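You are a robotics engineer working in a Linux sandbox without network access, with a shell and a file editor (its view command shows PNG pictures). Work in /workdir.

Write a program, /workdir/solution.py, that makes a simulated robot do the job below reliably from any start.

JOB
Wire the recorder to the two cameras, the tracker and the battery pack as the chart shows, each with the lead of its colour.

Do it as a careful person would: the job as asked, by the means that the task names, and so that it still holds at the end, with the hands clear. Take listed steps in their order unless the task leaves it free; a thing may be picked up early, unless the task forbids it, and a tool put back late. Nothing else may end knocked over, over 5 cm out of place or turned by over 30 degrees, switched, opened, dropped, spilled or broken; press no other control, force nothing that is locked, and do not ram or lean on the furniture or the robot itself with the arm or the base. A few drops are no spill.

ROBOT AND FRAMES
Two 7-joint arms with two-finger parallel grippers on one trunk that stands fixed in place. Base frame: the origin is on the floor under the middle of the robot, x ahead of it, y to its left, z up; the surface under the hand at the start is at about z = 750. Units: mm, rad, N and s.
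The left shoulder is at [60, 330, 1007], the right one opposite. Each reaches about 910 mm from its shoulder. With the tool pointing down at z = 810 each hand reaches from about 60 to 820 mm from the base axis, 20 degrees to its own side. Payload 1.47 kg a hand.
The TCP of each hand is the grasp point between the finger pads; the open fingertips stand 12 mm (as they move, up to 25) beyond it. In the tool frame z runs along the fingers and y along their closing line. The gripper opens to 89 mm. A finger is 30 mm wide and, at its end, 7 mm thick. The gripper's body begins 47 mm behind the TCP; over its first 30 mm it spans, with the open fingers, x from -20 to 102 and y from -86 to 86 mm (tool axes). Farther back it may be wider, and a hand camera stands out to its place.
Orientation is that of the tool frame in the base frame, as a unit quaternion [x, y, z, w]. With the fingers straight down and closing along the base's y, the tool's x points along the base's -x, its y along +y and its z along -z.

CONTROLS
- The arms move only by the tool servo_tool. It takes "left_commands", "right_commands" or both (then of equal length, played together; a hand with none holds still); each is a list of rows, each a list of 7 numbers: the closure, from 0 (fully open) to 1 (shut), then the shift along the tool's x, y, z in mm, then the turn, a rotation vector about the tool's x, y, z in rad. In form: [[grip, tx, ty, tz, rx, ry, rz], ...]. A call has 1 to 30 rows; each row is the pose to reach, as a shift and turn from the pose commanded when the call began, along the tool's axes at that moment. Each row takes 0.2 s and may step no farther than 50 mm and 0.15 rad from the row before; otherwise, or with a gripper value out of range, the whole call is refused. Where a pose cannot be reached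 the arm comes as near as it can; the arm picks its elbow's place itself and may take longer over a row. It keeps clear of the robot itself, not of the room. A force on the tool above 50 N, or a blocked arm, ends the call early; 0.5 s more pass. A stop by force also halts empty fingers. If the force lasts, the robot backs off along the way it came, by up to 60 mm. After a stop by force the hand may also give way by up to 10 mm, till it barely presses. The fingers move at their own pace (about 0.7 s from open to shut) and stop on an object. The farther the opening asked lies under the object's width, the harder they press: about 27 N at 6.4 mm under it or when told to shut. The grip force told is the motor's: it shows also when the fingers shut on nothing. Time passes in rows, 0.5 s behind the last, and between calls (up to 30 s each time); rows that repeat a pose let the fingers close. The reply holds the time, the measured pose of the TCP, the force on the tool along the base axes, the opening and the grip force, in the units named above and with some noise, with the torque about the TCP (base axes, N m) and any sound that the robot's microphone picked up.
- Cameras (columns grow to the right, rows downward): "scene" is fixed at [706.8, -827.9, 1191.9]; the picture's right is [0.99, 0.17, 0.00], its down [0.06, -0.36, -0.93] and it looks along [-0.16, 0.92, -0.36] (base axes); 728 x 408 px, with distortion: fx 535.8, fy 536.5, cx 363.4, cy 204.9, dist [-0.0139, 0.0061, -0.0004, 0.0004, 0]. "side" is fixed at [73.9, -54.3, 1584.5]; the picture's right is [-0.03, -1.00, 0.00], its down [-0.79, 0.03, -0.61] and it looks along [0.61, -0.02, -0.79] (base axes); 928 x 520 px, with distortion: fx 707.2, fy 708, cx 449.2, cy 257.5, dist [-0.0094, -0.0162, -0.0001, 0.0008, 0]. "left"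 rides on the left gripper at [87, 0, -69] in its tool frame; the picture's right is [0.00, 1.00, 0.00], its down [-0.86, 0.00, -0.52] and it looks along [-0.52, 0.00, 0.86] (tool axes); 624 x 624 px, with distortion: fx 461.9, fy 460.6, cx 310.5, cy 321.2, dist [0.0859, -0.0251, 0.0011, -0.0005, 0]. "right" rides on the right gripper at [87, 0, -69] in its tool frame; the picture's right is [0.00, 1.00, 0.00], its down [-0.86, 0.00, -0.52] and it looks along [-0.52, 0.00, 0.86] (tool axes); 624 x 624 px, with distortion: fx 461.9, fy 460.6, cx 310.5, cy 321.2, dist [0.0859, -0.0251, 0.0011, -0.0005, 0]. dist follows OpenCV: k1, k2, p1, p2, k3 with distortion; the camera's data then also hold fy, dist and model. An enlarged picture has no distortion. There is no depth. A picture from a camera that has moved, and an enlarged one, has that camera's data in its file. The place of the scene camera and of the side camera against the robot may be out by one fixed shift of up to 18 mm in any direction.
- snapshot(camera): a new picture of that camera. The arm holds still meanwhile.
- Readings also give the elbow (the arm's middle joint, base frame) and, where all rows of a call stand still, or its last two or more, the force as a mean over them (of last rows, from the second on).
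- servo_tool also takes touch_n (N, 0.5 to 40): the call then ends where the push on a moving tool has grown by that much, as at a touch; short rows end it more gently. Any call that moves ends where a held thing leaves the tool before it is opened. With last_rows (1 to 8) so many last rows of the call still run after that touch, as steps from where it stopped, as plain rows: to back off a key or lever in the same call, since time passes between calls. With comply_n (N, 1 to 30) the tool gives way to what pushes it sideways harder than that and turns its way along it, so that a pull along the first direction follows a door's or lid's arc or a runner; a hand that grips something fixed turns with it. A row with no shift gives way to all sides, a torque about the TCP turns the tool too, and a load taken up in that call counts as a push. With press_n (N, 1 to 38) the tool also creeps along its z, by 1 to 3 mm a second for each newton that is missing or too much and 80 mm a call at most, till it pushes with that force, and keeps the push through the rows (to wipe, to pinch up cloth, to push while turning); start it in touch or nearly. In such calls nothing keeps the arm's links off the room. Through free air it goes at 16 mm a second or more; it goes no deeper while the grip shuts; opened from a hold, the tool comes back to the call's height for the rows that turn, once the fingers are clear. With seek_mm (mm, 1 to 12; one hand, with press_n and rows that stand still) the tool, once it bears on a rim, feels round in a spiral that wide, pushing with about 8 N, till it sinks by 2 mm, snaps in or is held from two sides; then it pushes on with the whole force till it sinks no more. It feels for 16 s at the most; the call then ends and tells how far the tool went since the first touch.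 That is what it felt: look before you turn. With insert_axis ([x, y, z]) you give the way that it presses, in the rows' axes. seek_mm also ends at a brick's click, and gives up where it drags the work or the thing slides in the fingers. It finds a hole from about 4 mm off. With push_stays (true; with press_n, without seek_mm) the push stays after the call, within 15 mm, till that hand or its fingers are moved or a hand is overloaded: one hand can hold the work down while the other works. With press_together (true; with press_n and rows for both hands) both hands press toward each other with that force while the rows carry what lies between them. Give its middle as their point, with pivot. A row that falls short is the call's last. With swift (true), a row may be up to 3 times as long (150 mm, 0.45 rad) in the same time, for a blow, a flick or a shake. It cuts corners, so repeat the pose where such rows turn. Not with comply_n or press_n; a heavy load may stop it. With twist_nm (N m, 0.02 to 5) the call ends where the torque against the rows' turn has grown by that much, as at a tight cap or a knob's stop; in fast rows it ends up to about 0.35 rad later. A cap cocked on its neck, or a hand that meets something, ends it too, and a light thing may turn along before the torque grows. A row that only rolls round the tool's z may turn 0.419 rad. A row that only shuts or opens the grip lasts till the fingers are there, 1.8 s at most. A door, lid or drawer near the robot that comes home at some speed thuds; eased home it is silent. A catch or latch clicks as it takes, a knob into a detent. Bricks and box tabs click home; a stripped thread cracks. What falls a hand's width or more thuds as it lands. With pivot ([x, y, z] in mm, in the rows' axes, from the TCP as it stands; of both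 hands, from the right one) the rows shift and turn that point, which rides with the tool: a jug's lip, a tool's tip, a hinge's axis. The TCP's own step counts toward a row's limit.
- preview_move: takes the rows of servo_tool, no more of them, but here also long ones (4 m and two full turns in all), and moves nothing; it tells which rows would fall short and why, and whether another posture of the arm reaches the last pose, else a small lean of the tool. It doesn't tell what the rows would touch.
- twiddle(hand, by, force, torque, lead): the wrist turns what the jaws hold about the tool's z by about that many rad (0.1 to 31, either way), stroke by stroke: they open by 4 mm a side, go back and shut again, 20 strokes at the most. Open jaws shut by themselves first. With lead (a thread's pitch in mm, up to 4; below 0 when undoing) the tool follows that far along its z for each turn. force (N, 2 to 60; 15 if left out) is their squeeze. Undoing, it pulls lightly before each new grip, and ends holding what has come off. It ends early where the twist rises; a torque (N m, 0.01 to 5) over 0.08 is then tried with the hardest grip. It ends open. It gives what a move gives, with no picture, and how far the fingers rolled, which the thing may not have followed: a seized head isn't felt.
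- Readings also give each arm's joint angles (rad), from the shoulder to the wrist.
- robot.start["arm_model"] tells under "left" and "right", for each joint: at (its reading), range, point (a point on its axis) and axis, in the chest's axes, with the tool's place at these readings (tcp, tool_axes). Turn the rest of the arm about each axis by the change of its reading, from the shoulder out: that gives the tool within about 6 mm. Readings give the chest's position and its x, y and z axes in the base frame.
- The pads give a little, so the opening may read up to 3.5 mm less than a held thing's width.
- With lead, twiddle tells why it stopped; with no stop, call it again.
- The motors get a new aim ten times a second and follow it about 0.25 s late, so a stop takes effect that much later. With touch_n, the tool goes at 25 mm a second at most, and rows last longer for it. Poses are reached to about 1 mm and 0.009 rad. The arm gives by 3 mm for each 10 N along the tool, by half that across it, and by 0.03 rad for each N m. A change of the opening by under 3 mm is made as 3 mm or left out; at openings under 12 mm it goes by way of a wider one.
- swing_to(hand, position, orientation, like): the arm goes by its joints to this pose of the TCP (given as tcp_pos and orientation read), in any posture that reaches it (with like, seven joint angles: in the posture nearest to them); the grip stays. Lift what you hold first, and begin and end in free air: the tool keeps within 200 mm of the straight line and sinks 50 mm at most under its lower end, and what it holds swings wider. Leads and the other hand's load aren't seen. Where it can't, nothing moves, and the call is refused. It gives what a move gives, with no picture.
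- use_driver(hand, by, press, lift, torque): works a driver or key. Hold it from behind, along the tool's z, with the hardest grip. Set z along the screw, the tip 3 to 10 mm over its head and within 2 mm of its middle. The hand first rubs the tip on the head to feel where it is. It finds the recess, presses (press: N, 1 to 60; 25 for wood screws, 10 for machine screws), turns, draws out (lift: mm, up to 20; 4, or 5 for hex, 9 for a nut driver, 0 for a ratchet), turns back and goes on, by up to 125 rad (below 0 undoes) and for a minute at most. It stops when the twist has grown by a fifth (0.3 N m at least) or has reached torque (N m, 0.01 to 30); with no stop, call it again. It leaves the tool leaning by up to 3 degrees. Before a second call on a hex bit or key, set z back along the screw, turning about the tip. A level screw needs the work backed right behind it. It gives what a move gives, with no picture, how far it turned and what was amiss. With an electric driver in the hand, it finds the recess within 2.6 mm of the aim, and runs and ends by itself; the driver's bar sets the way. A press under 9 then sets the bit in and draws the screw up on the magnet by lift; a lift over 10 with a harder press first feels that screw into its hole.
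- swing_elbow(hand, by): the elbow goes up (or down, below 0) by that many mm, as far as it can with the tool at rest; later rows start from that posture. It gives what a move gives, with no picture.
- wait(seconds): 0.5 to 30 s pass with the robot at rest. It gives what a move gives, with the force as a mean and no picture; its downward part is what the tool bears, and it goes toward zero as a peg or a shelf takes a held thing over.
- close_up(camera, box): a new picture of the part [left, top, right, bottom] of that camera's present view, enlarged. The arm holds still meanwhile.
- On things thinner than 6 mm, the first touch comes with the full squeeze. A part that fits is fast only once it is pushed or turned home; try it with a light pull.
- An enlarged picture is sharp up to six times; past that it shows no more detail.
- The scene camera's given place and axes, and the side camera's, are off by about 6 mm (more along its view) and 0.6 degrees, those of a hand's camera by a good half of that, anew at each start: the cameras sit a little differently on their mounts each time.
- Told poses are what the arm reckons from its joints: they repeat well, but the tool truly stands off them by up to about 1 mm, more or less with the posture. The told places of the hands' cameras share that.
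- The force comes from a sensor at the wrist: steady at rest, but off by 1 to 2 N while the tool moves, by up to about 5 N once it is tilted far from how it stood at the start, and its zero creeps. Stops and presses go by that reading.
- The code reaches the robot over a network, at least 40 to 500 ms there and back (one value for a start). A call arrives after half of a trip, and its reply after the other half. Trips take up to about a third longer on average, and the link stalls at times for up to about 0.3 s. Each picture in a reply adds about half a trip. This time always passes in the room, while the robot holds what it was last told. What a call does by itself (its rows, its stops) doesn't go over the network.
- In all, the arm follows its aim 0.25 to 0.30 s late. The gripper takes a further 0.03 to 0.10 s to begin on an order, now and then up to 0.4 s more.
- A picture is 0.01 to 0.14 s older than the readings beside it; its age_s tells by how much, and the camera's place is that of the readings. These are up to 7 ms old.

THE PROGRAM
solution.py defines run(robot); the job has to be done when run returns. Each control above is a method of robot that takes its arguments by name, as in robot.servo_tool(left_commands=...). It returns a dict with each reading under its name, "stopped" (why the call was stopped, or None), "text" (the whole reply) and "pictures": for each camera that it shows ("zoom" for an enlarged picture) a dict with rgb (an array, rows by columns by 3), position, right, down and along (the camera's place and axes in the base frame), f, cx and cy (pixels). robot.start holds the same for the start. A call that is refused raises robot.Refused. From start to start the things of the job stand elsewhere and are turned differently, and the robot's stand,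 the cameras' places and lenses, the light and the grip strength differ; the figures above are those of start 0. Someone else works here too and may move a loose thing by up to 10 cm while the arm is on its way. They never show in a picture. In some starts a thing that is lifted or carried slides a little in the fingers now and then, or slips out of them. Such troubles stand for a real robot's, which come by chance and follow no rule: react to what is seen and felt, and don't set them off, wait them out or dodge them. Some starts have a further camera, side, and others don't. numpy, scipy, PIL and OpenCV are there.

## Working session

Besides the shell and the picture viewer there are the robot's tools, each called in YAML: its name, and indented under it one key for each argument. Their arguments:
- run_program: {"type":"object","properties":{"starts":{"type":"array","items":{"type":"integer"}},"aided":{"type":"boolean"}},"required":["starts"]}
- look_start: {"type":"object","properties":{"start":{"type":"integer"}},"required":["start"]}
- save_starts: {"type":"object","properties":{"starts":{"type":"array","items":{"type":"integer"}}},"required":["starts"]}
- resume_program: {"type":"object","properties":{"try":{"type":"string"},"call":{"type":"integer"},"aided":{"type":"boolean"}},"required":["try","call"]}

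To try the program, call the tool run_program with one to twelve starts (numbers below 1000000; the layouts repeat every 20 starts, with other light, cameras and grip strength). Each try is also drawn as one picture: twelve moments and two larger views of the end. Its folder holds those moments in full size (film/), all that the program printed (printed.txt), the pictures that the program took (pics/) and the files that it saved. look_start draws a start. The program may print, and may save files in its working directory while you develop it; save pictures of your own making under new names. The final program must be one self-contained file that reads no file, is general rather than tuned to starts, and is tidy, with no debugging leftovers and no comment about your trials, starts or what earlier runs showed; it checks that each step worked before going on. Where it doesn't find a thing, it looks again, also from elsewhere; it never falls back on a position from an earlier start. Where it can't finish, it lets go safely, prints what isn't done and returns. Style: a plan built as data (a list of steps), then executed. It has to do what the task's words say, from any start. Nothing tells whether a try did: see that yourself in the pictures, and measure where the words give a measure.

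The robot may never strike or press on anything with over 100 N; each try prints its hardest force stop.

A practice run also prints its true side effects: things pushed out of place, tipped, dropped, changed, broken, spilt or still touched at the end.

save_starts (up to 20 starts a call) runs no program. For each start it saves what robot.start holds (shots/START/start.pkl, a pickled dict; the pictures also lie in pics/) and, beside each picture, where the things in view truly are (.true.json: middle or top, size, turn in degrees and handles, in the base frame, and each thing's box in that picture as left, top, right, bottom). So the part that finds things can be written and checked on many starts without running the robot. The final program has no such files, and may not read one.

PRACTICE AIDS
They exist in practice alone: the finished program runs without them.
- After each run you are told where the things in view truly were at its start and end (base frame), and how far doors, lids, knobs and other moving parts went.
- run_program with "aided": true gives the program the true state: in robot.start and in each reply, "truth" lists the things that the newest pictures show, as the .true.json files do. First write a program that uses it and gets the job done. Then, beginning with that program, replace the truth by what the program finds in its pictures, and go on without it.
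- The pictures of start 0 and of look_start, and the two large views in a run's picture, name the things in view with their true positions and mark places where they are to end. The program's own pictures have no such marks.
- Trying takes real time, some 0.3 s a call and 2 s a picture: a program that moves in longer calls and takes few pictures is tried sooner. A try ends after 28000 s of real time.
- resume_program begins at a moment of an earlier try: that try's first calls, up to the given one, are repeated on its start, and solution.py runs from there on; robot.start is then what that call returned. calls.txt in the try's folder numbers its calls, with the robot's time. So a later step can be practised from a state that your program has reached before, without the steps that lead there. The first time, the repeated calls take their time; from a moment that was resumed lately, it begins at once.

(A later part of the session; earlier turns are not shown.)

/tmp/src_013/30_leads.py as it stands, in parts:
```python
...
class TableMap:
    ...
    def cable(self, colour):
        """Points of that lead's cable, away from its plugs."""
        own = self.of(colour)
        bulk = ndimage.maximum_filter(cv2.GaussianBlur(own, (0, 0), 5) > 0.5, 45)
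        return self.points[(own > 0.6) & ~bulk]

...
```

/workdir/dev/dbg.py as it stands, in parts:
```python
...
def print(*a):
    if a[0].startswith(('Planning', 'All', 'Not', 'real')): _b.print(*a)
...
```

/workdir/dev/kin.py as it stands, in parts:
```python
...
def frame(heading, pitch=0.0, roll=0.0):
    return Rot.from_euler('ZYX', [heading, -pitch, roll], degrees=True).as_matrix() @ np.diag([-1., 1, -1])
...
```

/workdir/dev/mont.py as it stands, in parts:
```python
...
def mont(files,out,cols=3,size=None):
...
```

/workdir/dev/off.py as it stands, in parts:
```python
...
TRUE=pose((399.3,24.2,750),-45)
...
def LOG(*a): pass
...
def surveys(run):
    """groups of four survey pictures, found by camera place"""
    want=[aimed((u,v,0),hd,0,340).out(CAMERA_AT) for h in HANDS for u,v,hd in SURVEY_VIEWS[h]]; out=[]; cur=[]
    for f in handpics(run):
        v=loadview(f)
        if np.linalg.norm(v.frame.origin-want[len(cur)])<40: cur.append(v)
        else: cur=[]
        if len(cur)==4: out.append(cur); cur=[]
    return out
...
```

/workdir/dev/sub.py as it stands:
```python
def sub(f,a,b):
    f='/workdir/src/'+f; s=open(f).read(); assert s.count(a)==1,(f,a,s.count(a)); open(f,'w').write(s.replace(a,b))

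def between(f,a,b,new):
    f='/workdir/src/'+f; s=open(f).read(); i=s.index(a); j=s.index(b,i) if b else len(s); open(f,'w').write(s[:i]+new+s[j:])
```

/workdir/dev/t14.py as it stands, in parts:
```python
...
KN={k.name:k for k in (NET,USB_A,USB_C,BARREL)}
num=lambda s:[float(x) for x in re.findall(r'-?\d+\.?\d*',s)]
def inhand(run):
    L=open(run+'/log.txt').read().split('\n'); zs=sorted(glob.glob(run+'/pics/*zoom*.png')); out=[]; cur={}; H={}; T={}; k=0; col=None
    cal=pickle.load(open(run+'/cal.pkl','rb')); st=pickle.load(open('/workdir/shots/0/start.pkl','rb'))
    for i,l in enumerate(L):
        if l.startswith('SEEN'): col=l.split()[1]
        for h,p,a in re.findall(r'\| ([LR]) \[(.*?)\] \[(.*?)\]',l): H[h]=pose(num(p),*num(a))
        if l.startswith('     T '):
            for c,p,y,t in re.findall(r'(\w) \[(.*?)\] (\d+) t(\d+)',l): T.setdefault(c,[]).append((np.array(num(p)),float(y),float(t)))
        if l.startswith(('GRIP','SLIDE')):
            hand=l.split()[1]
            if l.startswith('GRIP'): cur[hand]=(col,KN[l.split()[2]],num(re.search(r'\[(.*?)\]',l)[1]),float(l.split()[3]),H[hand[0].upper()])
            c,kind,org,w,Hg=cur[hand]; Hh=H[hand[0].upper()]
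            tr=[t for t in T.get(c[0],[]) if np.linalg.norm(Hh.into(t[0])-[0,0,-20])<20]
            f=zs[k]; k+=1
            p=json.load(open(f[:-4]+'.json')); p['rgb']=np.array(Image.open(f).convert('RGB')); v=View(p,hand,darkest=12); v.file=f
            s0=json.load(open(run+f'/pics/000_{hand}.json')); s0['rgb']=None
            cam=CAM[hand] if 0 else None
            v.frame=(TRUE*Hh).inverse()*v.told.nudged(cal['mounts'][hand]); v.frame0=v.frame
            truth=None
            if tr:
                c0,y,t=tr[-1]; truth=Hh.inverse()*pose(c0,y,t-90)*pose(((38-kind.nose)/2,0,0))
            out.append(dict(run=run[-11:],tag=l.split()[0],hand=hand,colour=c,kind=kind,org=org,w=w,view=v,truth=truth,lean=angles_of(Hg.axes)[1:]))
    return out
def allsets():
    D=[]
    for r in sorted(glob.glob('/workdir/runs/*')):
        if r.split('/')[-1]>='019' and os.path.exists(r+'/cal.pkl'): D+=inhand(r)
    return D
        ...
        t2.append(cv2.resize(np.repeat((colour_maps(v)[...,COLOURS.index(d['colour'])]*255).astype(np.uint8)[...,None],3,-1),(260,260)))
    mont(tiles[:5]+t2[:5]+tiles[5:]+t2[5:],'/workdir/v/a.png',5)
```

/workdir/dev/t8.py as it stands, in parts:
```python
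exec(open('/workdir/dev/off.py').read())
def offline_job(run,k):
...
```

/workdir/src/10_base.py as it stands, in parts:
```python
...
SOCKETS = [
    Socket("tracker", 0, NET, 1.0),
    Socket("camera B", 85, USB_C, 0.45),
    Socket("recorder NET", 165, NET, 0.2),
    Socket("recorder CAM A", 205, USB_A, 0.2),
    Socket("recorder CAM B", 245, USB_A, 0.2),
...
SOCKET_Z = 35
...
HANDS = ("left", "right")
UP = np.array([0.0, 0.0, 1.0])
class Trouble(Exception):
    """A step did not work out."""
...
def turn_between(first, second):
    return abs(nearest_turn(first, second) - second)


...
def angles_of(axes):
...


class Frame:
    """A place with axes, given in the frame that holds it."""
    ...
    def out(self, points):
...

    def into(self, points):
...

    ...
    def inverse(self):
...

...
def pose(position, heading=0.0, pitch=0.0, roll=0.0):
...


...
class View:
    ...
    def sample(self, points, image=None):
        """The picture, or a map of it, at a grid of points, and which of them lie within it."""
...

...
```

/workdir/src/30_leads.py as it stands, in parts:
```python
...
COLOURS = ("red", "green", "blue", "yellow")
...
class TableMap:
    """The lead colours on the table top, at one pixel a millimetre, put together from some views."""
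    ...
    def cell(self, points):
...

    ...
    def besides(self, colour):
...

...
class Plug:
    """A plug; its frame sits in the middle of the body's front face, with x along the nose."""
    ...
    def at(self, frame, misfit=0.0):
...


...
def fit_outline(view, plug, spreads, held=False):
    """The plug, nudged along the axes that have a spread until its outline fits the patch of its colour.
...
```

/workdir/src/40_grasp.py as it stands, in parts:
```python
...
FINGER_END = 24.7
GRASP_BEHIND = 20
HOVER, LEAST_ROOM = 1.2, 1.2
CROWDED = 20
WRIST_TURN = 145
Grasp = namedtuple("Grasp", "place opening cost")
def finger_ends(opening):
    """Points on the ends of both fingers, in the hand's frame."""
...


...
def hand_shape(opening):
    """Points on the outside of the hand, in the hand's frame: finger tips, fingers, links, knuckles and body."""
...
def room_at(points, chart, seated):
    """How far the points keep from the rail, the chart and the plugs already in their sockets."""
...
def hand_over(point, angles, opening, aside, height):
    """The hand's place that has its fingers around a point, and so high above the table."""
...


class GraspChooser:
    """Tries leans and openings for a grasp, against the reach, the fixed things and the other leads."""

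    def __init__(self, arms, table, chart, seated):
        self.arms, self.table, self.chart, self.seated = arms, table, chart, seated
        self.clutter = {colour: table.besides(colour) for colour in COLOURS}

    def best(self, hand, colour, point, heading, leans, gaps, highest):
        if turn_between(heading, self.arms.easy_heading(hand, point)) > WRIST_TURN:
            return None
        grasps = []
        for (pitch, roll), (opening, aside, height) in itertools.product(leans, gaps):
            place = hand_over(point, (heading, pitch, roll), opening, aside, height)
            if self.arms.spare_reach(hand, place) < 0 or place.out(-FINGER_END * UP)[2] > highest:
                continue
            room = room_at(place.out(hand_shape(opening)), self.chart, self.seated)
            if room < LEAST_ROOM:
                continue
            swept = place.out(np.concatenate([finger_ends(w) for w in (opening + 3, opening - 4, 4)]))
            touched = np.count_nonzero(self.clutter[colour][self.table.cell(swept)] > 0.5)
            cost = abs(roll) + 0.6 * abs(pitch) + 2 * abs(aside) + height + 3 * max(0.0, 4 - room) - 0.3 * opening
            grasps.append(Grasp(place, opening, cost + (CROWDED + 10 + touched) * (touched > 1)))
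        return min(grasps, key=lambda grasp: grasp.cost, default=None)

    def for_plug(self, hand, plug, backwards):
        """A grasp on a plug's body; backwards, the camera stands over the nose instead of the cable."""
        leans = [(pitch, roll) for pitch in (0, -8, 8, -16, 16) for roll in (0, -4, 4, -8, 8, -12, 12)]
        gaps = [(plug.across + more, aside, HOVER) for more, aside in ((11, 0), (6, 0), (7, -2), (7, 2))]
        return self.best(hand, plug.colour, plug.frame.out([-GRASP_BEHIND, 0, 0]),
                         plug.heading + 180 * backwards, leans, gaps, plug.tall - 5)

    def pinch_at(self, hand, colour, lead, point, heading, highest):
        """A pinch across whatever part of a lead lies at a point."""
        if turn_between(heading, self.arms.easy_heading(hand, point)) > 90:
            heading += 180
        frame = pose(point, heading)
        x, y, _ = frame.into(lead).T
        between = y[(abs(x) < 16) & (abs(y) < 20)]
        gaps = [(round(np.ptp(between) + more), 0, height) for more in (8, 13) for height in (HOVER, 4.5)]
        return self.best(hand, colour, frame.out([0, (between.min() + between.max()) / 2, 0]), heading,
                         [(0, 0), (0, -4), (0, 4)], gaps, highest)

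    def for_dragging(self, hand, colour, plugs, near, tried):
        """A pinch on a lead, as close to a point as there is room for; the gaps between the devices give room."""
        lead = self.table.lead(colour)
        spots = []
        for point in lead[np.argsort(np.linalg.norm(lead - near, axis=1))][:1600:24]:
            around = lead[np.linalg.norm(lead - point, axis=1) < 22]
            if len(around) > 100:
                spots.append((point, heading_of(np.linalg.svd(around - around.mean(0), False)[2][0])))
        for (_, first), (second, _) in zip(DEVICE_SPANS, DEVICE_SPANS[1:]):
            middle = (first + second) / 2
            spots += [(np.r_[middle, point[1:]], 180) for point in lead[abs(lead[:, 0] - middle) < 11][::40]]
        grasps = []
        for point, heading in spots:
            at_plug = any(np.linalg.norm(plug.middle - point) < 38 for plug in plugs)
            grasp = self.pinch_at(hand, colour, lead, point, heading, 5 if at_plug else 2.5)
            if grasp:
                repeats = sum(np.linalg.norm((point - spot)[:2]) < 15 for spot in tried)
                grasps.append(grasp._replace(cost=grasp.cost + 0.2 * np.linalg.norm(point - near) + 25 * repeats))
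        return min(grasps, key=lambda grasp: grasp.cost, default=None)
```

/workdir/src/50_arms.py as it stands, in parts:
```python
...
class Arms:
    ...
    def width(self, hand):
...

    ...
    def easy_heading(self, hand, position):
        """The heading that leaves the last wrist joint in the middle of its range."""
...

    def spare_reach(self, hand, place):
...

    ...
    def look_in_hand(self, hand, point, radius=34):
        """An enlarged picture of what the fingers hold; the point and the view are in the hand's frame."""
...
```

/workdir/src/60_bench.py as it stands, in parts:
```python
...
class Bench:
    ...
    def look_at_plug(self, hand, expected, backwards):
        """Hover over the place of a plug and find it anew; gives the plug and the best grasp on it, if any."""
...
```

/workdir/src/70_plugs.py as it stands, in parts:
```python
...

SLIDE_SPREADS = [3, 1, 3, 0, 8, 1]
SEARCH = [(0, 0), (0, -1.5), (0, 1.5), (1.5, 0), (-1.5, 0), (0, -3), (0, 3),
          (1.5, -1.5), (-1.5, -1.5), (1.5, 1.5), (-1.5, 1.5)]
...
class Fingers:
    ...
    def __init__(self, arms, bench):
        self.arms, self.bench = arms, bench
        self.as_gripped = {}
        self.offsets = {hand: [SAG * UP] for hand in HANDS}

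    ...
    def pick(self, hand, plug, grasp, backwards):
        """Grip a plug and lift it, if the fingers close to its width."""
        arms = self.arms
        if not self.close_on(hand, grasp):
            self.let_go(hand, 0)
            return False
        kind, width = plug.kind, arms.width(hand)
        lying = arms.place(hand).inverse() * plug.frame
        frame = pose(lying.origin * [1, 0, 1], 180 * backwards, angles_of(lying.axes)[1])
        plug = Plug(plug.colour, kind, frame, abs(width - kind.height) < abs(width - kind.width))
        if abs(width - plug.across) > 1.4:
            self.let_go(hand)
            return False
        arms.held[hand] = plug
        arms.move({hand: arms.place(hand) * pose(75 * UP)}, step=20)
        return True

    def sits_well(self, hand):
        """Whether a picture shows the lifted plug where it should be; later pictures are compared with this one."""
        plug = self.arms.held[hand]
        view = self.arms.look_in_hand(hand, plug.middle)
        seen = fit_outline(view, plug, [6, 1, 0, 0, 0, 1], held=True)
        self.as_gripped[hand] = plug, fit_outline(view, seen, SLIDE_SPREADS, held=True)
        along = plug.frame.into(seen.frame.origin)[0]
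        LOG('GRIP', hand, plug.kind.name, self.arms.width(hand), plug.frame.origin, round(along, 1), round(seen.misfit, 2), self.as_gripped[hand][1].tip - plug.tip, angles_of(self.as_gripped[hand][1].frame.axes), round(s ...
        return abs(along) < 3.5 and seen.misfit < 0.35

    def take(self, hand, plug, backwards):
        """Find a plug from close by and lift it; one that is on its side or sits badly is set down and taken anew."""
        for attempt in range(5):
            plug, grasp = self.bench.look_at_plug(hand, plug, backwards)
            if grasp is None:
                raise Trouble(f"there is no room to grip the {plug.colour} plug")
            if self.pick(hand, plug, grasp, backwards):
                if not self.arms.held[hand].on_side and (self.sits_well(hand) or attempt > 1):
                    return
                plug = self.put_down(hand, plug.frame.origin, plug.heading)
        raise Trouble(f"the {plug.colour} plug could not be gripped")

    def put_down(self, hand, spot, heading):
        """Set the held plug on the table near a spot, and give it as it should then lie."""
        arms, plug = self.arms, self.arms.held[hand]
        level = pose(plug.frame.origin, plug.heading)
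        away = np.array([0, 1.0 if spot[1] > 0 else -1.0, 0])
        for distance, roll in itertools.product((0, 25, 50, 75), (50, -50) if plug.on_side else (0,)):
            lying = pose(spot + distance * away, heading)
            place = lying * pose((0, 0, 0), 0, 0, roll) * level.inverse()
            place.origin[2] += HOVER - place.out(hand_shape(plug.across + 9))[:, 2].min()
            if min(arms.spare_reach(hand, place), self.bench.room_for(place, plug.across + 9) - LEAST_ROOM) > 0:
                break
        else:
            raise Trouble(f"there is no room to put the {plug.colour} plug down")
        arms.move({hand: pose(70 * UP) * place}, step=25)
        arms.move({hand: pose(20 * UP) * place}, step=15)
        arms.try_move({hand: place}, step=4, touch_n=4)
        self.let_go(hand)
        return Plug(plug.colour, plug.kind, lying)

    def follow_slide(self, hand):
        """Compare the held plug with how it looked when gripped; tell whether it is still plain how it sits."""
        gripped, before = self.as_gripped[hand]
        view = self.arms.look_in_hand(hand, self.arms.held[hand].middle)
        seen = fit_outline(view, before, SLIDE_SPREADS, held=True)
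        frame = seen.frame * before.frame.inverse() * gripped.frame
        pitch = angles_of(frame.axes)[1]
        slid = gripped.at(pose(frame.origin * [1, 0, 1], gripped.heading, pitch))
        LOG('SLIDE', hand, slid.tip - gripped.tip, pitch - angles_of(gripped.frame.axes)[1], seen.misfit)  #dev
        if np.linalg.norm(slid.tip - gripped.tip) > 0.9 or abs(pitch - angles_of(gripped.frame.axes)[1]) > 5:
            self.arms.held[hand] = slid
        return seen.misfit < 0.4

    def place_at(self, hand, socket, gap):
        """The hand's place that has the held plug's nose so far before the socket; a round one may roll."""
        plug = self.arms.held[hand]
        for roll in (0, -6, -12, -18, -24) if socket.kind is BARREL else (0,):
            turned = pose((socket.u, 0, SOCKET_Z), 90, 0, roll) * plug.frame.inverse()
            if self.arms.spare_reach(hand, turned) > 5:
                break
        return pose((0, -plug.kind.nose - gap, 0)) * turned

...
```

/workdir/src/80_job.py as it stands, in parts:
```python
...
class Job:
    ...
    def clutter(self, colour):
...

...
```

```bash
cd /workdir; cat > dev/t16.py <<'EOF'
exec(open('/workdir/dev/t14.py').read().split("if __name__")[0])
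from multiprocessing import Pool
cv2.setNumThreads(1)
D=[d for d in allsets() if d['truth'] is not None]
def one(i):
    d=D[i]; v=d['view']; back=d['org'][0]<0
    lean=pose((0,0,0),0,*d['lean']).inverse()*pose((0,0,0),180*back); a=angles_of(lean.axes)
    plug=Plug(d['colour'],d['kind'],pose(d['org'],180*back,a[1],ROLL*a[2]))
    s1=fit_outline(v,plug,[6,1,0,0,0,1],held=True); s=fit_outline(v,s1,SP,held=True)
    t=plug.at(d['truth']); v.colours=None
    f=lambda p:np.r_[(p.tip-t.tip)[[0,2]]*[1-2*back,1],angles_of(p.frame.axes)[1]-angles_of(t.frame.axes)[1]]
    return np.r_[f(plug),f(s),s.misfit,s1.misfit,angles_of(s.frame.axes)[2],a[2],angles_of(t.frame.axes)[1]]
ROLL=float(sys.argv[1]); SP=eval(sys.argv[2])
with Pool(2) as p: R=np.array(p.map(one,range(len(D))))
for hand in HANDS:
  for kind in KN.values():
    for tag in ('GRIP','SLIDE'):
        m=np.array([d['hand']==hand and d['kind'] is kind and d['tag']==tag for d in D]); r=R[m]
        print(f'{hand[0]} {kind.name:8}{tag:6}{m.sum():3} assumed',r[:,:3].mean(0).round(1),r[:,:3].std(0).round(1),' fit',r[:,3:6].mean(0).round(1),r[:,3:6].std(0).round(1),'misfit',r[:,6].mean().round(2),r[:,6].max().round(2))
if len(sys.argv)>3:
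  for d,r in zip(D,R):
    if abs(r[9])>2 or abs(r[10])>3: print(d['run'],d['hand'][0],d['kind'].name,d['tag'],d['w'],r.round(2))
EOF
python3 dev/t16.py 0 '[3,1,3,8,8,1]' v
```

```text
l network GRIP   13 assumed [-0.5  0.3 -0.1] [0.5 0.9 0.3]  fit [ 0.5 -0.8  0.9] [0.4 1.  0.4] misfit 0.11 0.14
l network SLIDE  13 assumed [-0.8  0.1 -0.9] [0.7 1.  2.3]  fit [ 0.2 -0.7  0.9] [0.7 0.8 0.5] misfit 0.12 0.13
l USB-A   GRIP   15 assumed [-0.1 -0.1 -0.3] [0.9 1.  0.8]  fit [-0.5 -0.2  0. ] [0.9 1.  0.6] misfit 0.11 0.13
l USB-A   SLIDE  15 assumed [-0.3  0.1 -0.9] [0.8 1.4 2.1]  fit [-1.7  0.2 -1.3] [0.5 1.  0.8] misfit 0.13 0.15
l USB-C   GRIP   13 assumed [-0.2  0.2  0. ] [0.8 0.6 0.4]  fit [-2.9  0.5 -6.2] [3.7 1.8 6.5] misfit 0.21 0.26
l USB-C   SLIDE  13 assumed [-0.7  0.4 -0.2] [0.8 0.7 0.5]  fit [-1.1 -0.2 -1.6] [0.7 0.8 0.4] misfit 0.14 0.16
l barrel  GRIP   12 assumed [ 4.  -0.  -0.2] [13.3  0.7  0.4]  fit [ 4.8 -0.6  1.2] [13.5  0.6  0.3] misfit 0.09 0.13
l barrel  SLIDE  12 assumed [ 3.7  0.2 -0.2] [13.5  1.   0.5]  fit [ 4.2 -0.3  1. ] [13.1  1.1  0.4] misfit 0.1 0.11
r network GRIP   12 assumed [0.4 0.2 0.4] [0.8 0.8 0.5]  fit [ 1.2 -1.  -2. ] [1.7 0.8 0.8] misfit 0.11 0.13
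r network SLIDE  12 assumed [0.6 0.2 0. ] [1.  0.9 1.3]  fit [ 1.2 -0.7 -1.7] [1.8 0.7 0.4] misfit 0.14 0.22
r USB-A   GRIP   14 assumed [ 0.5 -0.1  1. ] [1.  1.1 2.3]  fit [ 0.9 -1.1 -1.3] [1.6 1.  0.6] misfit 0.11 0.13
r USB-A   SLIDE  14 assumed [0.4 0.3 0.6] [1.1 1.1 2.7]  fit [ 0.8 -0.5 -1. ] [1.4 1.  0.5] misfit 0.12 0.13
r USB-C   GRIP   12 assumed [0.4 0.2 0.4] [0.8 0.9 0.6]  fit [ 1.5 -0.4 -1.9] [1.4 0.9 0.6] misfit 0.11 0.12
r USB-C   SLIDE  12 assumed [ 0.2  0.2 -0.5] [0.9 1.  1.5]  fit [ 1.2 -0.1 -2.2] [1.5 1.  0.7] misfit 0.1 0.11
r barrel  GRIP   12 assumed [2.8 0.5 0.9] [6.4 0.8 1.4]  fit [ 3.3 -0.5 -1.1] [6.4 0.9 1.1] misfit 0.11 0.14
r barrel  SLIDE  12 assumed [4.6 0.3 0.2] [12.7  1.1  0.8]  fit [ 5.1 -0.4 -1.2] [12.9  1.1  0.5] misfit 0.11 0.16
019_start12 l USB-C GRIP 14.3 [ 0.02 -0.52 -1.01  0.54 -1.01 -0.81  0.21  0.21  3.79  4.2   0.81]
019_start12 l USB-C SLIDE 14.3 [-0.66 -0.33 -1.   -0.74 -0.69 -1.5   0.14  0.15  2.15  4.2   0.8 ]
019_start12 r barrel GRIP 13.2 [ 1.24  0.17 -0.03  1.06 -0.72 -1.87  0.11  0.12 -0.04  3.6   0.13]
019_start12 r barrel SLIDE 13.2 [ 1.86  0.02  0.1   0.65 -0.71 -1.37  0.1   0.11 -0.39  3.6  -0.  ]
019_start14 l barrel GRIP 13.2 [-0.6  -0.6  -1.04 -0.43 -0.73  1.14  0.1   0.11 -0.86 -3.8   1.34]
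019_start14 l barrel SLIDE 13.2 [-0.56 -1.21 -1.25 -0.27 -1.29  0.99  0.09  0.1  -0.48 -3.8   1.54]
019_start14 r USB-C GRIP 14.5 [ 1.6  -0.55 -0.01  4.58 -1.05 -1.67  0.11  0.14  3.29  4.1   0.01]
019_start14 r USB-C SLIDE 14.5 [ 1.04 -0.54 -0.8   4.44 -0.82 -3.38  0.08  0.12  1.58  4.1   0.8 ]
019_start17 r USB-C GRIP 14.4 [ 0.65  1.68 -0.01  2.46  1.07 -1.47  0.11  0.13  2.14  4.   -0.09]
019_start17 r USB-C SLIDE 14.4 [-1.07  2.37  0.5  -0.71  2.14 -1.21  0.08  0.1   1.72  4.   -0.6 ]
/019_start5 l USB-A GRIP 17.7 [ 1.25  0.53 -0.03  0.18 -0.05 -0.3   0.12  0.21 -7.15 -8.    0.03]
/019_start5 l USB-A SLIDE 17.7 [ 0.8   1.29  0.1  -1.32  0.73 -1.23  0.14  0.22 -6.66 -8.   -0.1 ]
/019_start5 l USB-A GRIP 16.8 [ 0.07  0.61 -1.   -0.84  1.24  0.23  0.12  0.14 -0.18 -0.2  -7.1 ]
/019_start5 l USB-A SLIDE 16.8 [ 0.05  1.1  -1.2  -1.44  2.23 -0.03  0.14  0.17  0.05 -0.2  -6.9 ]
020_start20 l network GRIP 16.8 [-0.59  0.93 -0.01  1.02  0.23  1.71  0.1   0.19 -6.19 -7.8   0.21]
020_start20 l network SLIDE 16.8 [-0.12  1.28 -0.    0.95  0.02  0.73  0.12  0.19 -4.78 -7.8   0.2 ]
020_start20 l USB-C GRIP 14.4 [-0.78  0.87 -0.01  0.18 -0.34 -0.34  0.14  0.17  4.35  4.5   0.21]
020_start20 l USB-C SLIDE 14.4 [-0.04  0.59 -0.2   0.12 -0.29 -1.71  0.12  0.16  2.59  4.5   0.4 ]
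020_start21 l USB-A GRIP 17.7 [-0.58  0.27 -0.03 -0.54 -0.36 -0.06  0.11  0.2  -7.42 -8.    0.23]
020_start21 l USB-A SLIDE 17.7 [-1.38  1.28 -0.   -1.54  0.78 -1.3   0.14  0.21 -6.31 -8.    0.2 ]
020_start21 r USB-A GRIP 17.7 [ 0.04 -0.91  0.03  0.06 -1.47 -1.85  0.12  0.21  7.8   8.1  -0.03]
020_start21 r USB-A SLIDE 17.7 [ 0.77  0.72 -0.1   1.84  0.25 -0.88  0.11  0.19  6.38  8.1   0.1 ]
020_start21 r USB-A GRIP 17.2 [-0.58  1.17  6.97 -0.17 -1.12 -1.04  0.09  0.21 -0.54 -4.1  -6.68]
020_start21 r USB-A SLIDE 17.2 [-1.1   1.04  6.2   0.   -1.28 -1.66  0.1   0.21 -0.23 -4.1  -5.9 ]
020_start21 r USB-A GRIP 17.2 [-0.01  0.8   5.98  0.99 -1.32 -1.33  0.1   0.21 -2.62 -4.2  -5.78]
020_start21 r USB-A SLIDE 17.2 [-0.27  0.76  6.4   0.05 -1.46 -0.82  0.1   0.2  -1.75 -4.2  -6.2 ]
020_start22 r USB-C GRIP 14.4 [-0.43 -0.99 -0.02  0.14 -1.52 -1.85  0.11  0.13 -3.53 -4.1  -0.08]
020_start22 l USB-A SLIDE 16.9 [-1.05 -2.64 -8.3  -2.5  -0.9  -3.5   0.11  0.22 -0.03  0.1   8.8 ]
020_start22 l USB-A GRIP 16.9 [-0.29 -1.55 -3.   -1.14 -1.32 -1.62  0.11  0.12  0.13  0.1   3.1 ]
020_start22 r USB-C SLIDE 14.4 [ 1.7  -0.15  0.8   2.8  -0.66 -1.39  0.1   0.12 -2.32 -4.1  -0.9 ]
020_start22 r USB-A SLIDE 16.9 [ 1.66 -1.4  -4.7   1.9  -0.77 -1.18  0.13  0.17 -0.43  0.5   4.8 ]
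020_start23 l USB-A GRIP 17.5 [-0.38  1.1  -0.08 -1.06  0.8  -0.13  0.12  0.19 -6.47 -8.    0.18]
020_start23 r USB-C GRIP 14.0 [ 0.69  0.81  2.    1.71 -0.13 -2.25  0.11  0.16  2.16  4.1  -2.1 ]
020_start23 l USB-A SLIDE 17.5 [-0.19  0.96 -0.2  -1.53  0.65 -1.42  0.13  0.2  -5.95 -8.    0.3 ]
020_start23 r USB-C SLIDE 14.0 [ 1.16  1.03  1.8   1.27  0.14 -1.99  0.11  0.15  0.73  4.1  -1.9 ]
020_start23 l USB-C GRIP 14.3 [  0.29   0.86   0.05  -7.3    3.26 -14.99   0.26   0.27   3.22   3.7   -0.14]
020_start23 l USB-C SLIDE 14.3 [-0.34  1.32  0.2  -1.03  0.4  -1.29  0.14  0.18  3.23  3.7  -0.3 ]
020_start24 l USB-A GRIP 18.0 [ -1.35  -1.52  -0.11  -1.59  -0.93  -0.13   0.12   0.28 -11.95 -12.3   -0.28]
020_start24 l USB-A SLIDE 18.0 [ -1.72  -1.57  -0.19  -2.12  -1.25  -0.4    0.15   0.27 -10.23 -12.3   -0.2 ]
020_start26 l USB-A GRIP 17.7 [  0.22  -1.21   0.    -0.23  -1.31   0.12   0.13   0.28 -11.28 -12.     0.1 ]
020_start26 r USB-C GRIP 14.5 [-0.29 -0.59  0.95  0.68 -1.44 -2.05  0.1   0.14  3.07  4.1  -1.25]
020_start26 l USB-A SLIDE 17.7 [ -0.99  -0.64  -0.    -1.9   -0.96  -0.88   0.15   0.27 -10.44 -12.     0.1 ]
020_start26 r USB-C SLIDE 14.5 [-0.48 -1.67 -4.2   1.9  -1.19 -2.38  0.1   0.11  0.4   4.1   3.9 ]
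020_start26 l network SLIDE 16.0 [-1.12 -2.56 -8.   -0.94 -1.67 -0.29  0.13  0.16 -0.2   0.    8.  ]
020_start26 r network SLIDE 16.0 [ 0.12 -1.65 -4.1   1.84 -1.1  -1.34  0.15  0.18  0.96  0.4   3.8 ]
020_start26 l USB-C GRIP 14.8 [-0.02 -0.9   0.04 -0.69 -1.82 -3.11  0.25  0.3  13.01 12.   -0.14]
020_start26 l USB-C SLIDE 14.8 [-1.18 -0.13  0.6  -1.58 -1.3  -1.34  0.16  0.24  7.94 12.   -0.7 ]
020_start27 l network SLIDE 16.1 [-0.73 -0.17 -3.8   0.7   0.59  0.62  0.13  0.15 -0.34  0.3   4.  ]
020_start27 l USB-A GRIP 17.2 [ 1.03  1.   -0.01  0.72  0.86  0.22  0.1   0.12 -2.98 -3.8  -0.29]
020_start27 l USB-A SLIDE 17.2 [-0.05  2.9  -0.1  -1.98  1.91 -2.56  0.12  0.18 -0.01 -3.8  -0.2 ]
020_start29 r barrel GRIP 13.4 [23.78  1.55  4.98 23.96  0.89  2.47  0.14  0.16 -2.41 -3.9  -4.88]
020_start29 r barrel SLIDE 13.4 [46.66  0.93  1.32 47.44  0.61 -0.78  0.16  0.17 -2.84 -3.9  -1.22]
```

```bash
cd /workdir; python3 - <<'EOF'
s=open('dev/t14.py').read()
s=s.replace("""        if l.startswith(('GRIP','SLIDE')):""","""        if l.startswith('END True True'):
            j=i
            while 'let_go' not in L[j]: j+=1
            h,p,a=re.findall(r'\\| ([LR]) \\[(.*?)\\] \\[(.*?)\\]',L[j-1] if j-1>i else L[i-1])[0]
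            out[-1]['seated']=Frame(*cal['base']).inverse()*TRUE*pose(num(p),*num(a))
        if l.startswith(('GRIP','SLIDE')):""")
open('dev/t14.py','w').write(s)
EOF
cat > dev/t17.py <<'EOF'
exec(open('/workdir/dev/t14.py').read().split("if __name__")[0])
from multiprocessing import Pool
cv2.setNumThreads(1)
A=allsets()
for i,d in enumerate(A):
    if d['tag']=='SLIDE': d['grip']=[e for e in A[:i] if e['tag']=='GRIP' and e['hand']==d['hand']][-1]
D=[d for d in A if 'seated' in d]
def one(i):
    d=D[i]; v=d['view']; back=d['org'][0]<0
    lean=pose((0,0,0),0,*d['lean']).inverse()*pose((0,0,0),180*back); a=angles_of(lean.axes)
    plug=Plug(d['colour'],d['kind'],pose(d['org'],180*back,a[1],a[2]))
    g=fit_outline(d['grip']['view'],fit_outline(d['grip']['view'],plug,[6,1,0,0,0,1],held=True),SP,held=True)
    s=fit_outline(v,plug,SP,held=True); rel=plug.at(s.frame*g.frame.inverse()*plug.frame)
    v.colours=None; d['grip']['view'].colours=None; out=[]
    for p in (plug,s,rel):
        t=d['seated'].out(p.tip); out+=[t[0]-min((k.u for k in SOCKETS),key=lambda u:abs(u-t[0])),t[2]-SOCKET_Z]
    return np.r_[out,angles_of(s.frame.axes)[1:],s.misfit]
SP=eval(sys.argv[1])
with Pool(2) as p: R=np.array(p.map(one,range(len(D))))
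print('cols: assumed u z | absolute u z | relative u z | pitch roll misfit')
for hand in HANDS:
  for kind in KN.values():
    m=np.array([d['hand']==hand and d['kind'] is kind for d in D]); r=R[m]
    print(f'{hand[0]} {kind.name:8}{m.sum():3} mean',r.mean(0).round(1),'sd',r.std(0).round(1))
print('all',R.mean(0).round(2),R.std(0).round(2))
key=np.array([d['run']+d['hand'] for d in D]); Q=R.copy()
for k in set(key): Q[key==k]-=R[key==k].mean(0)
print('within run and hand',(Q.std(0)*np.sqrt(4/3)).round(2))
EOF
python3 dev/t17.py '[3,1,3,8,8,1]';python3 dev/t17.py '[2,1,0.7,8,8,1]'
```

```text
cols: assumed u z | absolute u z | relative u z | pitch roll misfit
l network  12 mean [-0.1  0.8 -0.1 -0.2 -0.2  0.9  1.6 -0.5  0.1] sd [0.2 0.3 0.3 0.4 0.5 0.5 1.  1.4 0. ]
l USB-A    12 mean [-0.2  1.1 -0.2  0.9 -0.4  0.9 -1.  -2.5  0.1] sd [0.3 0.4 0.5 0.4 0.5 0.2 1.9 3.6 0. ]
l USB-C    12 mean [-0.2  0.8 -0.4  0.  -0.2  0.3 -1.1  1.2  0.1] sd [0.3 0.3 0.4 0.5 0.6 1.5 0.4 2.5 0. ]
l barrel   12 mean [-0.2  0.6 -0.4 -0.  -0.6  0.5  1.4 -0.2  0.1] sd [0.3 0.4 0.4 0.3 0.6 0.5 0.7 0.4 0. ]
r network  12 mean [-0.1  0.7  0.2 -0.4  0.1  0.7 -1.7  0.1  0.1] sd [0.5 0.2 0.8 0.5 0.4 0.5 1.3 0.7 0. ]
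r USB-A    12 mean [-0.1  0.7  0.1 -0.1 -0.   0.8 -1.1 -0.2  0.1] sd [0.4 0.4 0.7 0.6 0.4 0.4 2.3 0.9 0. ]
r USB-C    12 mean [-0.1  0.8  0.1  0.3 -0.   0.9 -1.7  0.1  0.1] sd [0.6 0.4 0.7 0.6 0.6 0.6 1.4 1.4 0. ]
r barrel   12 mean [-0.2  0.9  0.  -0.1 -0.   0.9 -1.4 -0.7  0.1] sd [0.5 0.2 0.7 0.5 0.6 0.6 0.9 0.9 0. ]
all [-0.15  0.8  -0.09  0.07 -0.17  0.75 -0.64 -0.35  0.12] [0.41 0.37 0.62 0.62 0.57 0.75 1.85 2.05 0.02]
within run and hand [0.17 0.35 0.3  0.56 0.41 0.69 1.57 2.23 0.02]
cols: assumed u z | absolute u z | relative u z | pitch roll misfit
l network  12 mean [-0.1  0.8 -0.1  0.2 -0.1  0.9 -0.2 -0.5  0.1] sd [0.2 0.3 0.3 0.3 0.5 0.4 1.4 1.5 0. ]
l USB-A    12 mean [-0.2  1.1 -0.2  0.9 -0.4  0.9 -1.  -2.5  0.1] sd [0.3 0.4 0.5 0.3 0.5 0.2 1.8 3.6 0. ]
l USB-C    12 mean [-0.2  0.8 -0.5  0.4 -0.2  1.1 -1.9  1.2  0.1] sd [0.3 0.3 0.4 0.3 0.7 0.4 0.7 2.5 0. ]
l barrel   12 mean [-0.2  0.6 -0.5  0.3 -0.6  0.5  0.4 -0.2  0.1] sd [0.3 0.4 0.4 0.3 0.7 0.4 0.8 0.4 0. ]
r network  12 mean [-0.1  0.7  0.2  0.3  0.1  0.9 -1.3  0.1  0.1] sd [0.5 0.2 0.8 0.3 0.4 0.2 1.4 0.7 0. ]
r USB-A    12 mean [-0.1  0.7  0.1  0.5 -0.   0.9 -0.6  0.1  0.1] sd [0.4 0.4 0.7 0.6 0.4 0.3 2.5 1.7 0. ]
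r USB-C    12 mean [-0.1  0.8  0.1  0.6 -0.   0.8 -1.4  0.2  0.1] sd [0.6 0.4 0.7 0.4 0.6 0.4 1.6 1.4 0. ]
r barrel   12 mean [-0.2  0.9  0.   0.6 -0.   1.  -1.  -0.8  0.1] sd [0.5 0.2 0.7 0.2 0.6 0.2 1.1 0.9 0. ]
all [-0.15  0.8  -0.11  0.49 -0.17  0.86 -0.87 -0.3   0.12] [0.41 0.37 0.63 0.41 0.59 0.36 1.64 2.13 0.02]
within run and hand [0.17 0.35 0.31 0.4  0.41 0.34 1.47 2.29 0.02]
```

```bash
cd /workdir; python3 - <<'EOF'
exec(open('/workdir/dev/sub.py').read())
f='70_plugs.py'
sub(f,'SLIDE_SPREADS = [3, 1, 3, 0, 8, 1]\n','')
sub(f,'''        self.as_gripped = {}
''','')
sub(f,'''        frame = pose(lying.origin * [1, 0, 1], 180 * backwards, angles_of(lying.axes)[1])
''','''        frame = pose(lying.origin * [1, 0, 1], 180 * backwards, *angles_of(lying.axes)[1:])
''')
between(f,'    def sits_well','    def put_down','''    def sits_well(self, hand):
        """Whether a picture shows the lifted plug where it should be."""
        plug = self.arms.held[hand]
        seen = fit_outline(self.arms.look_in_hand(hand, plug.middle), plug, [6, 1, 0, 0, 0, 1], held=True)
        along = plug.frame.into(seen.frame.origin)[0]
        LOG('GRIP', hand, plug.kind.name, self.arms.width(hand), plug.frame.origin, round(along, 1), round(seen.misfit, 2), angles_of(plug.frame.axes))  #dev
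        return abs(along) < 4 and seen.misfit < 0.38

    def take(self, hand, plug, backwards):
        """Find a plug from close by and lift it; one that is on its side or sits badly is set down and taken anew."""
        for attempt in range(5):
            plug, grasp = self.bench.look_at_plug(hand, plug, backwards)
            if grasp is None:
                raise Trouble(f"there is no room to grip the {plug.colour} plug")
            if self.pick(hand, plug, grasp, backwards):
                if not self.arms.held[hand].on_side and (self.sits_well(hand) or attempt > 1):
                    return
                plug = self.put_down(hand, plug.frame.origin, plug.heading)
            elif attempt and grasp.cost >= CROWDED:
                break
        raise Trouble(f"the {plug.colour} plug could not be gripped")

''')
between(f,'    def follow_slide','    def place_at','''    def follow_slide(self, hand):
        """Where a picture shows that the held plug has slid or tilted, note it; tell whether the picture is plain."""
        plug = self.arms.held[hand]
        seen = fit_outline(self.arms.look_in_hand(hand, plug.middle), plug, [3, 1, 1, 8, 8, 1], held=True)
        lean = angles_of(seen.frame.axes)[1:]
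        change = np.r_[seen.tip - plug.tip, lean - angles_of(plug.frame.axes)[1:]]
        LOG('SLIDE', hand, change, round(seen.misfit, 2), 'taken' * bool((abs(change) > [3, 9, 1.5, 3.5, 3]).any()))  #dev
        if (abs(change) > [3, 9, 1.5, 3.5, 3]).any():
            self.arms.held[hand] = plug.at(pose(seen.frame.origin * [1, 0, 1], plug.heading, *lean))
        return seen.misfit < 0.4

''')
f='40_grasp.py'
sub(f,'HOVER, LEAST_ROOM = 1.2, 1.2','HOVER, OVER_CABLES, LEAST_ROOM = 1.2, 5.0, 1.2')
between(f,'class GraspChooser','    def for_dragging','''class GraspChooser:
    """Tries leans and openings for a grasp, against the reach, the fixed things and the other leads."""

    def __init__(self, arms, table, chart, seated):
        self.arms, self.table, self.chart, self.seated = arms, table, chart, seated
        self.clutter = {}
        for colour in COLOURS:
            self.clutter[colour, HOVER] = others = table.besides(colour)
            self.clutter[colour, OVER_CABLES] = cv2.morphologyEx(others, cv2.MORPH_OPEN, np.ones((7, 7)))

    def crowding(self, colour, place, opening, height):
        """The cost of the fingers coming down on other leads, and of closing on them."""
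        cost = 0
        for widths in ((opening + 3, opening), (opening - 6, opening - 14, 4)):
            swept = place.out(np.concatenate([finger_ends(max(width, 0)) for width in widths]))
            touched = np.count_nonzero(self.clutter[colour, height][self.table.cell(swept)] > 0.5)
            cost += (2 * CROWDED + touched) * (touched > 1)
        return cost

    def best(self, hand, colour, point, heading, leans, gaps, highest):
        """The cheapest grasp; a gap is an opening, a shift aside, the finger tips' height and a cost."""
        if turn_between(heading, self.arms.easy_heading(hand, point)) > WRIST_TURN:
            return None
        grasps = []
        for (pitch, roll), (opening, aside, height, cost) in itertools.product(leans, gaps):
            place = hand_over(point, (heading, pitch, roll), opening, aside, height)
            if self.arms.spare_reach(hand, place) < 0 or place.out(-FINGER_END * UP)[2] > max(highest, height + 0.1):
                continue
            room = room_at(place.out(hand_shape(opening)), self.chart, self.seated)
            if room >= LEAST_ROOM:
                cost += abs(roll) + 0.6 * abs(pitch) + 3 * max(0.0, 4 - room) - 0.3 * opening
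                grasps.append(Grasp(place, opening, cost + self.crowding(colour, place, opening, height)))
        return min(grasps, key=lambda grasp: grasp.cost, default=None)

    def for_plug(self, hand, plug, backwards):
        """A grasp on a plug's body; backwards, the camera stands over the nose instead of the cable."""
        leans = [(pitch, roll) for pitch in (0, -8, 8, -16, 16) for roll in (0, -4, 4, -8, 8, -12, 12)]
        gaps = [(plug.across + more, aside, HOVER, 2 * abs(aside))
                for more, aside in ((11, 0), (6, 0), (7, -2), (7, 2))]
        gaps.append((plug.across + 8, 0, OVER_CABLES, CROWDED + 10))
        return self.best(hand, plug.colour, plug.frame.out([-GRASP_BEHIND, 0, 0]),
                         plug.heading + 180 * backwards, leans, gaps, plug.tall - 5)

    def pinch_at(self, hand, colour, lead, point, heading, at_plug):
        """A pinch across whatever part of a lead lies at a point."""
        if turn_between(heading, self.arms.easy_heading(hand, point)) > 90:
            heading += 180
        frame = pose(point, heading)
        x, y, _ = frame.into(lead).T
        between = y[(abs(x) < 16) & (abs(y) < 20)]
        gaps = [(round(np.ptp(between) + more), 0, height, height)
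                for more in (8, 13) for height in (HOVER, OVER_CABLES)[:1 + at_plug]]
        return self.best(hand, colour, frame.out([0, (between.min() + between.max()) / 2, 0]), heading,
                         [(0, 0), (0, -4), (0, 4)], gaps, 5 if at_plug else 2.5)

''')
sub(f,'''            at_plug = any(np.linalg.norm(plug.middle - point) < 38 for plug in plugs)
            grasp = self.pinch_at(hand, colour, lead, point, heading, 5 if at_plug else 2.5)
''','''            at_plug = any(np.linalg.norm(plug.middle - point) < 26 for plug in plugs)
            grasp = self.pinch_at(hand, colour, lead, point, heading, at_plug)
''')
s=open('dev/off.py').read()
s=s.replace("        else: cur=[]\n","        else: cur=[v]*bool(np.linalg.norm(v.frame.origin-want[0])<40)\n")
open('dev/off.py','w').write(s)
EOF
cat dev/t8.py; python3 - <<'EOF'
exec(open('/workdir/dev/off.py').read())
tiles=[]
for run in sorted(glob.glob('/workdir/runs/*')):
    if run.split('/')[-1]<'019': continue
    S=surveys(run); ch=pose((190,340,0),0,0,63)
    t=TableMap(S[0],ch); im=np.zeros(t.source.shape+(3,),np.uint8)
    for i,v in enumerate(t.views):
        c,_=v.sample(t.points); im[t.source==i]=c[t.source==i]
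    im=np.ascontiguousarray(im[::-1][40:310,50:]); cv2.putText(im,run[-7:]+f' {len(S)}',(5,20),0,.7,(255,255,255),2); tiles.append(im)
mont(tiles,'/workdir/v/a.png',3,530)
EOF
```

```text
exec(open('/workdir/dev/off.py').read())
def offline_job(run,k):
    job=Job.__new__(Job); job.arms=FakeArms(); job.bench=b=Bench(job.arms); job.pinched=[]; job.setbacks=dict.fromkeys(COLOURS,0)
    b.chart=chart_of(run); b.wiring=dict(yellow=[SOCKETS[0],SOCKETS[2]],blue=[SOCKETS[1],SOCKETS[4]],red=[SOCKETS[3],SOCKETS[6]],green=[SOCKETS[5],SOCKETS[7]])
    b.table=TableMap(surveys(run)[k],b.chart); b.leads={c:b.find_lead(c) for c in COLOURS}
    return job
if __name__=='__main__':
  for run,k in (('runs/017_start9',0),('runs/017_start12',0),('runs/017_start12',-1)):
    job=offline_job(run,k); b=job.bench
    for c in COLOURS if k==0 else ['green']:
        pl=b.leads[c].plugs; t=time.time()
        print(c,[(p.kind.name,p.on_side) for p in pl],[(w.awkward,round(w.cost),w.hand) for w in job.ways_to_take(c)],end=' ')
        for h in HANDS:
            g=b.chooser().for_dragging(h,c,pl,pl[0].middle,[])
            if g: print(h,g.place.origin.round(1),angles_of(g.place.axes).round(),g.opening,round(g.cost),job.drag_way(c,pl[0].middle,h,g).round(),end=' ')
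        print(round(time.time()-t,1))
  v=surveys(run)[-1][1]; vs=np.arange(35,62,1.); print(np.c_[vs,v.sample(np.stack([42.5+0*vs,vs,0*vs+3],-1)[None])[0][0]].astype(int).tolist())
```

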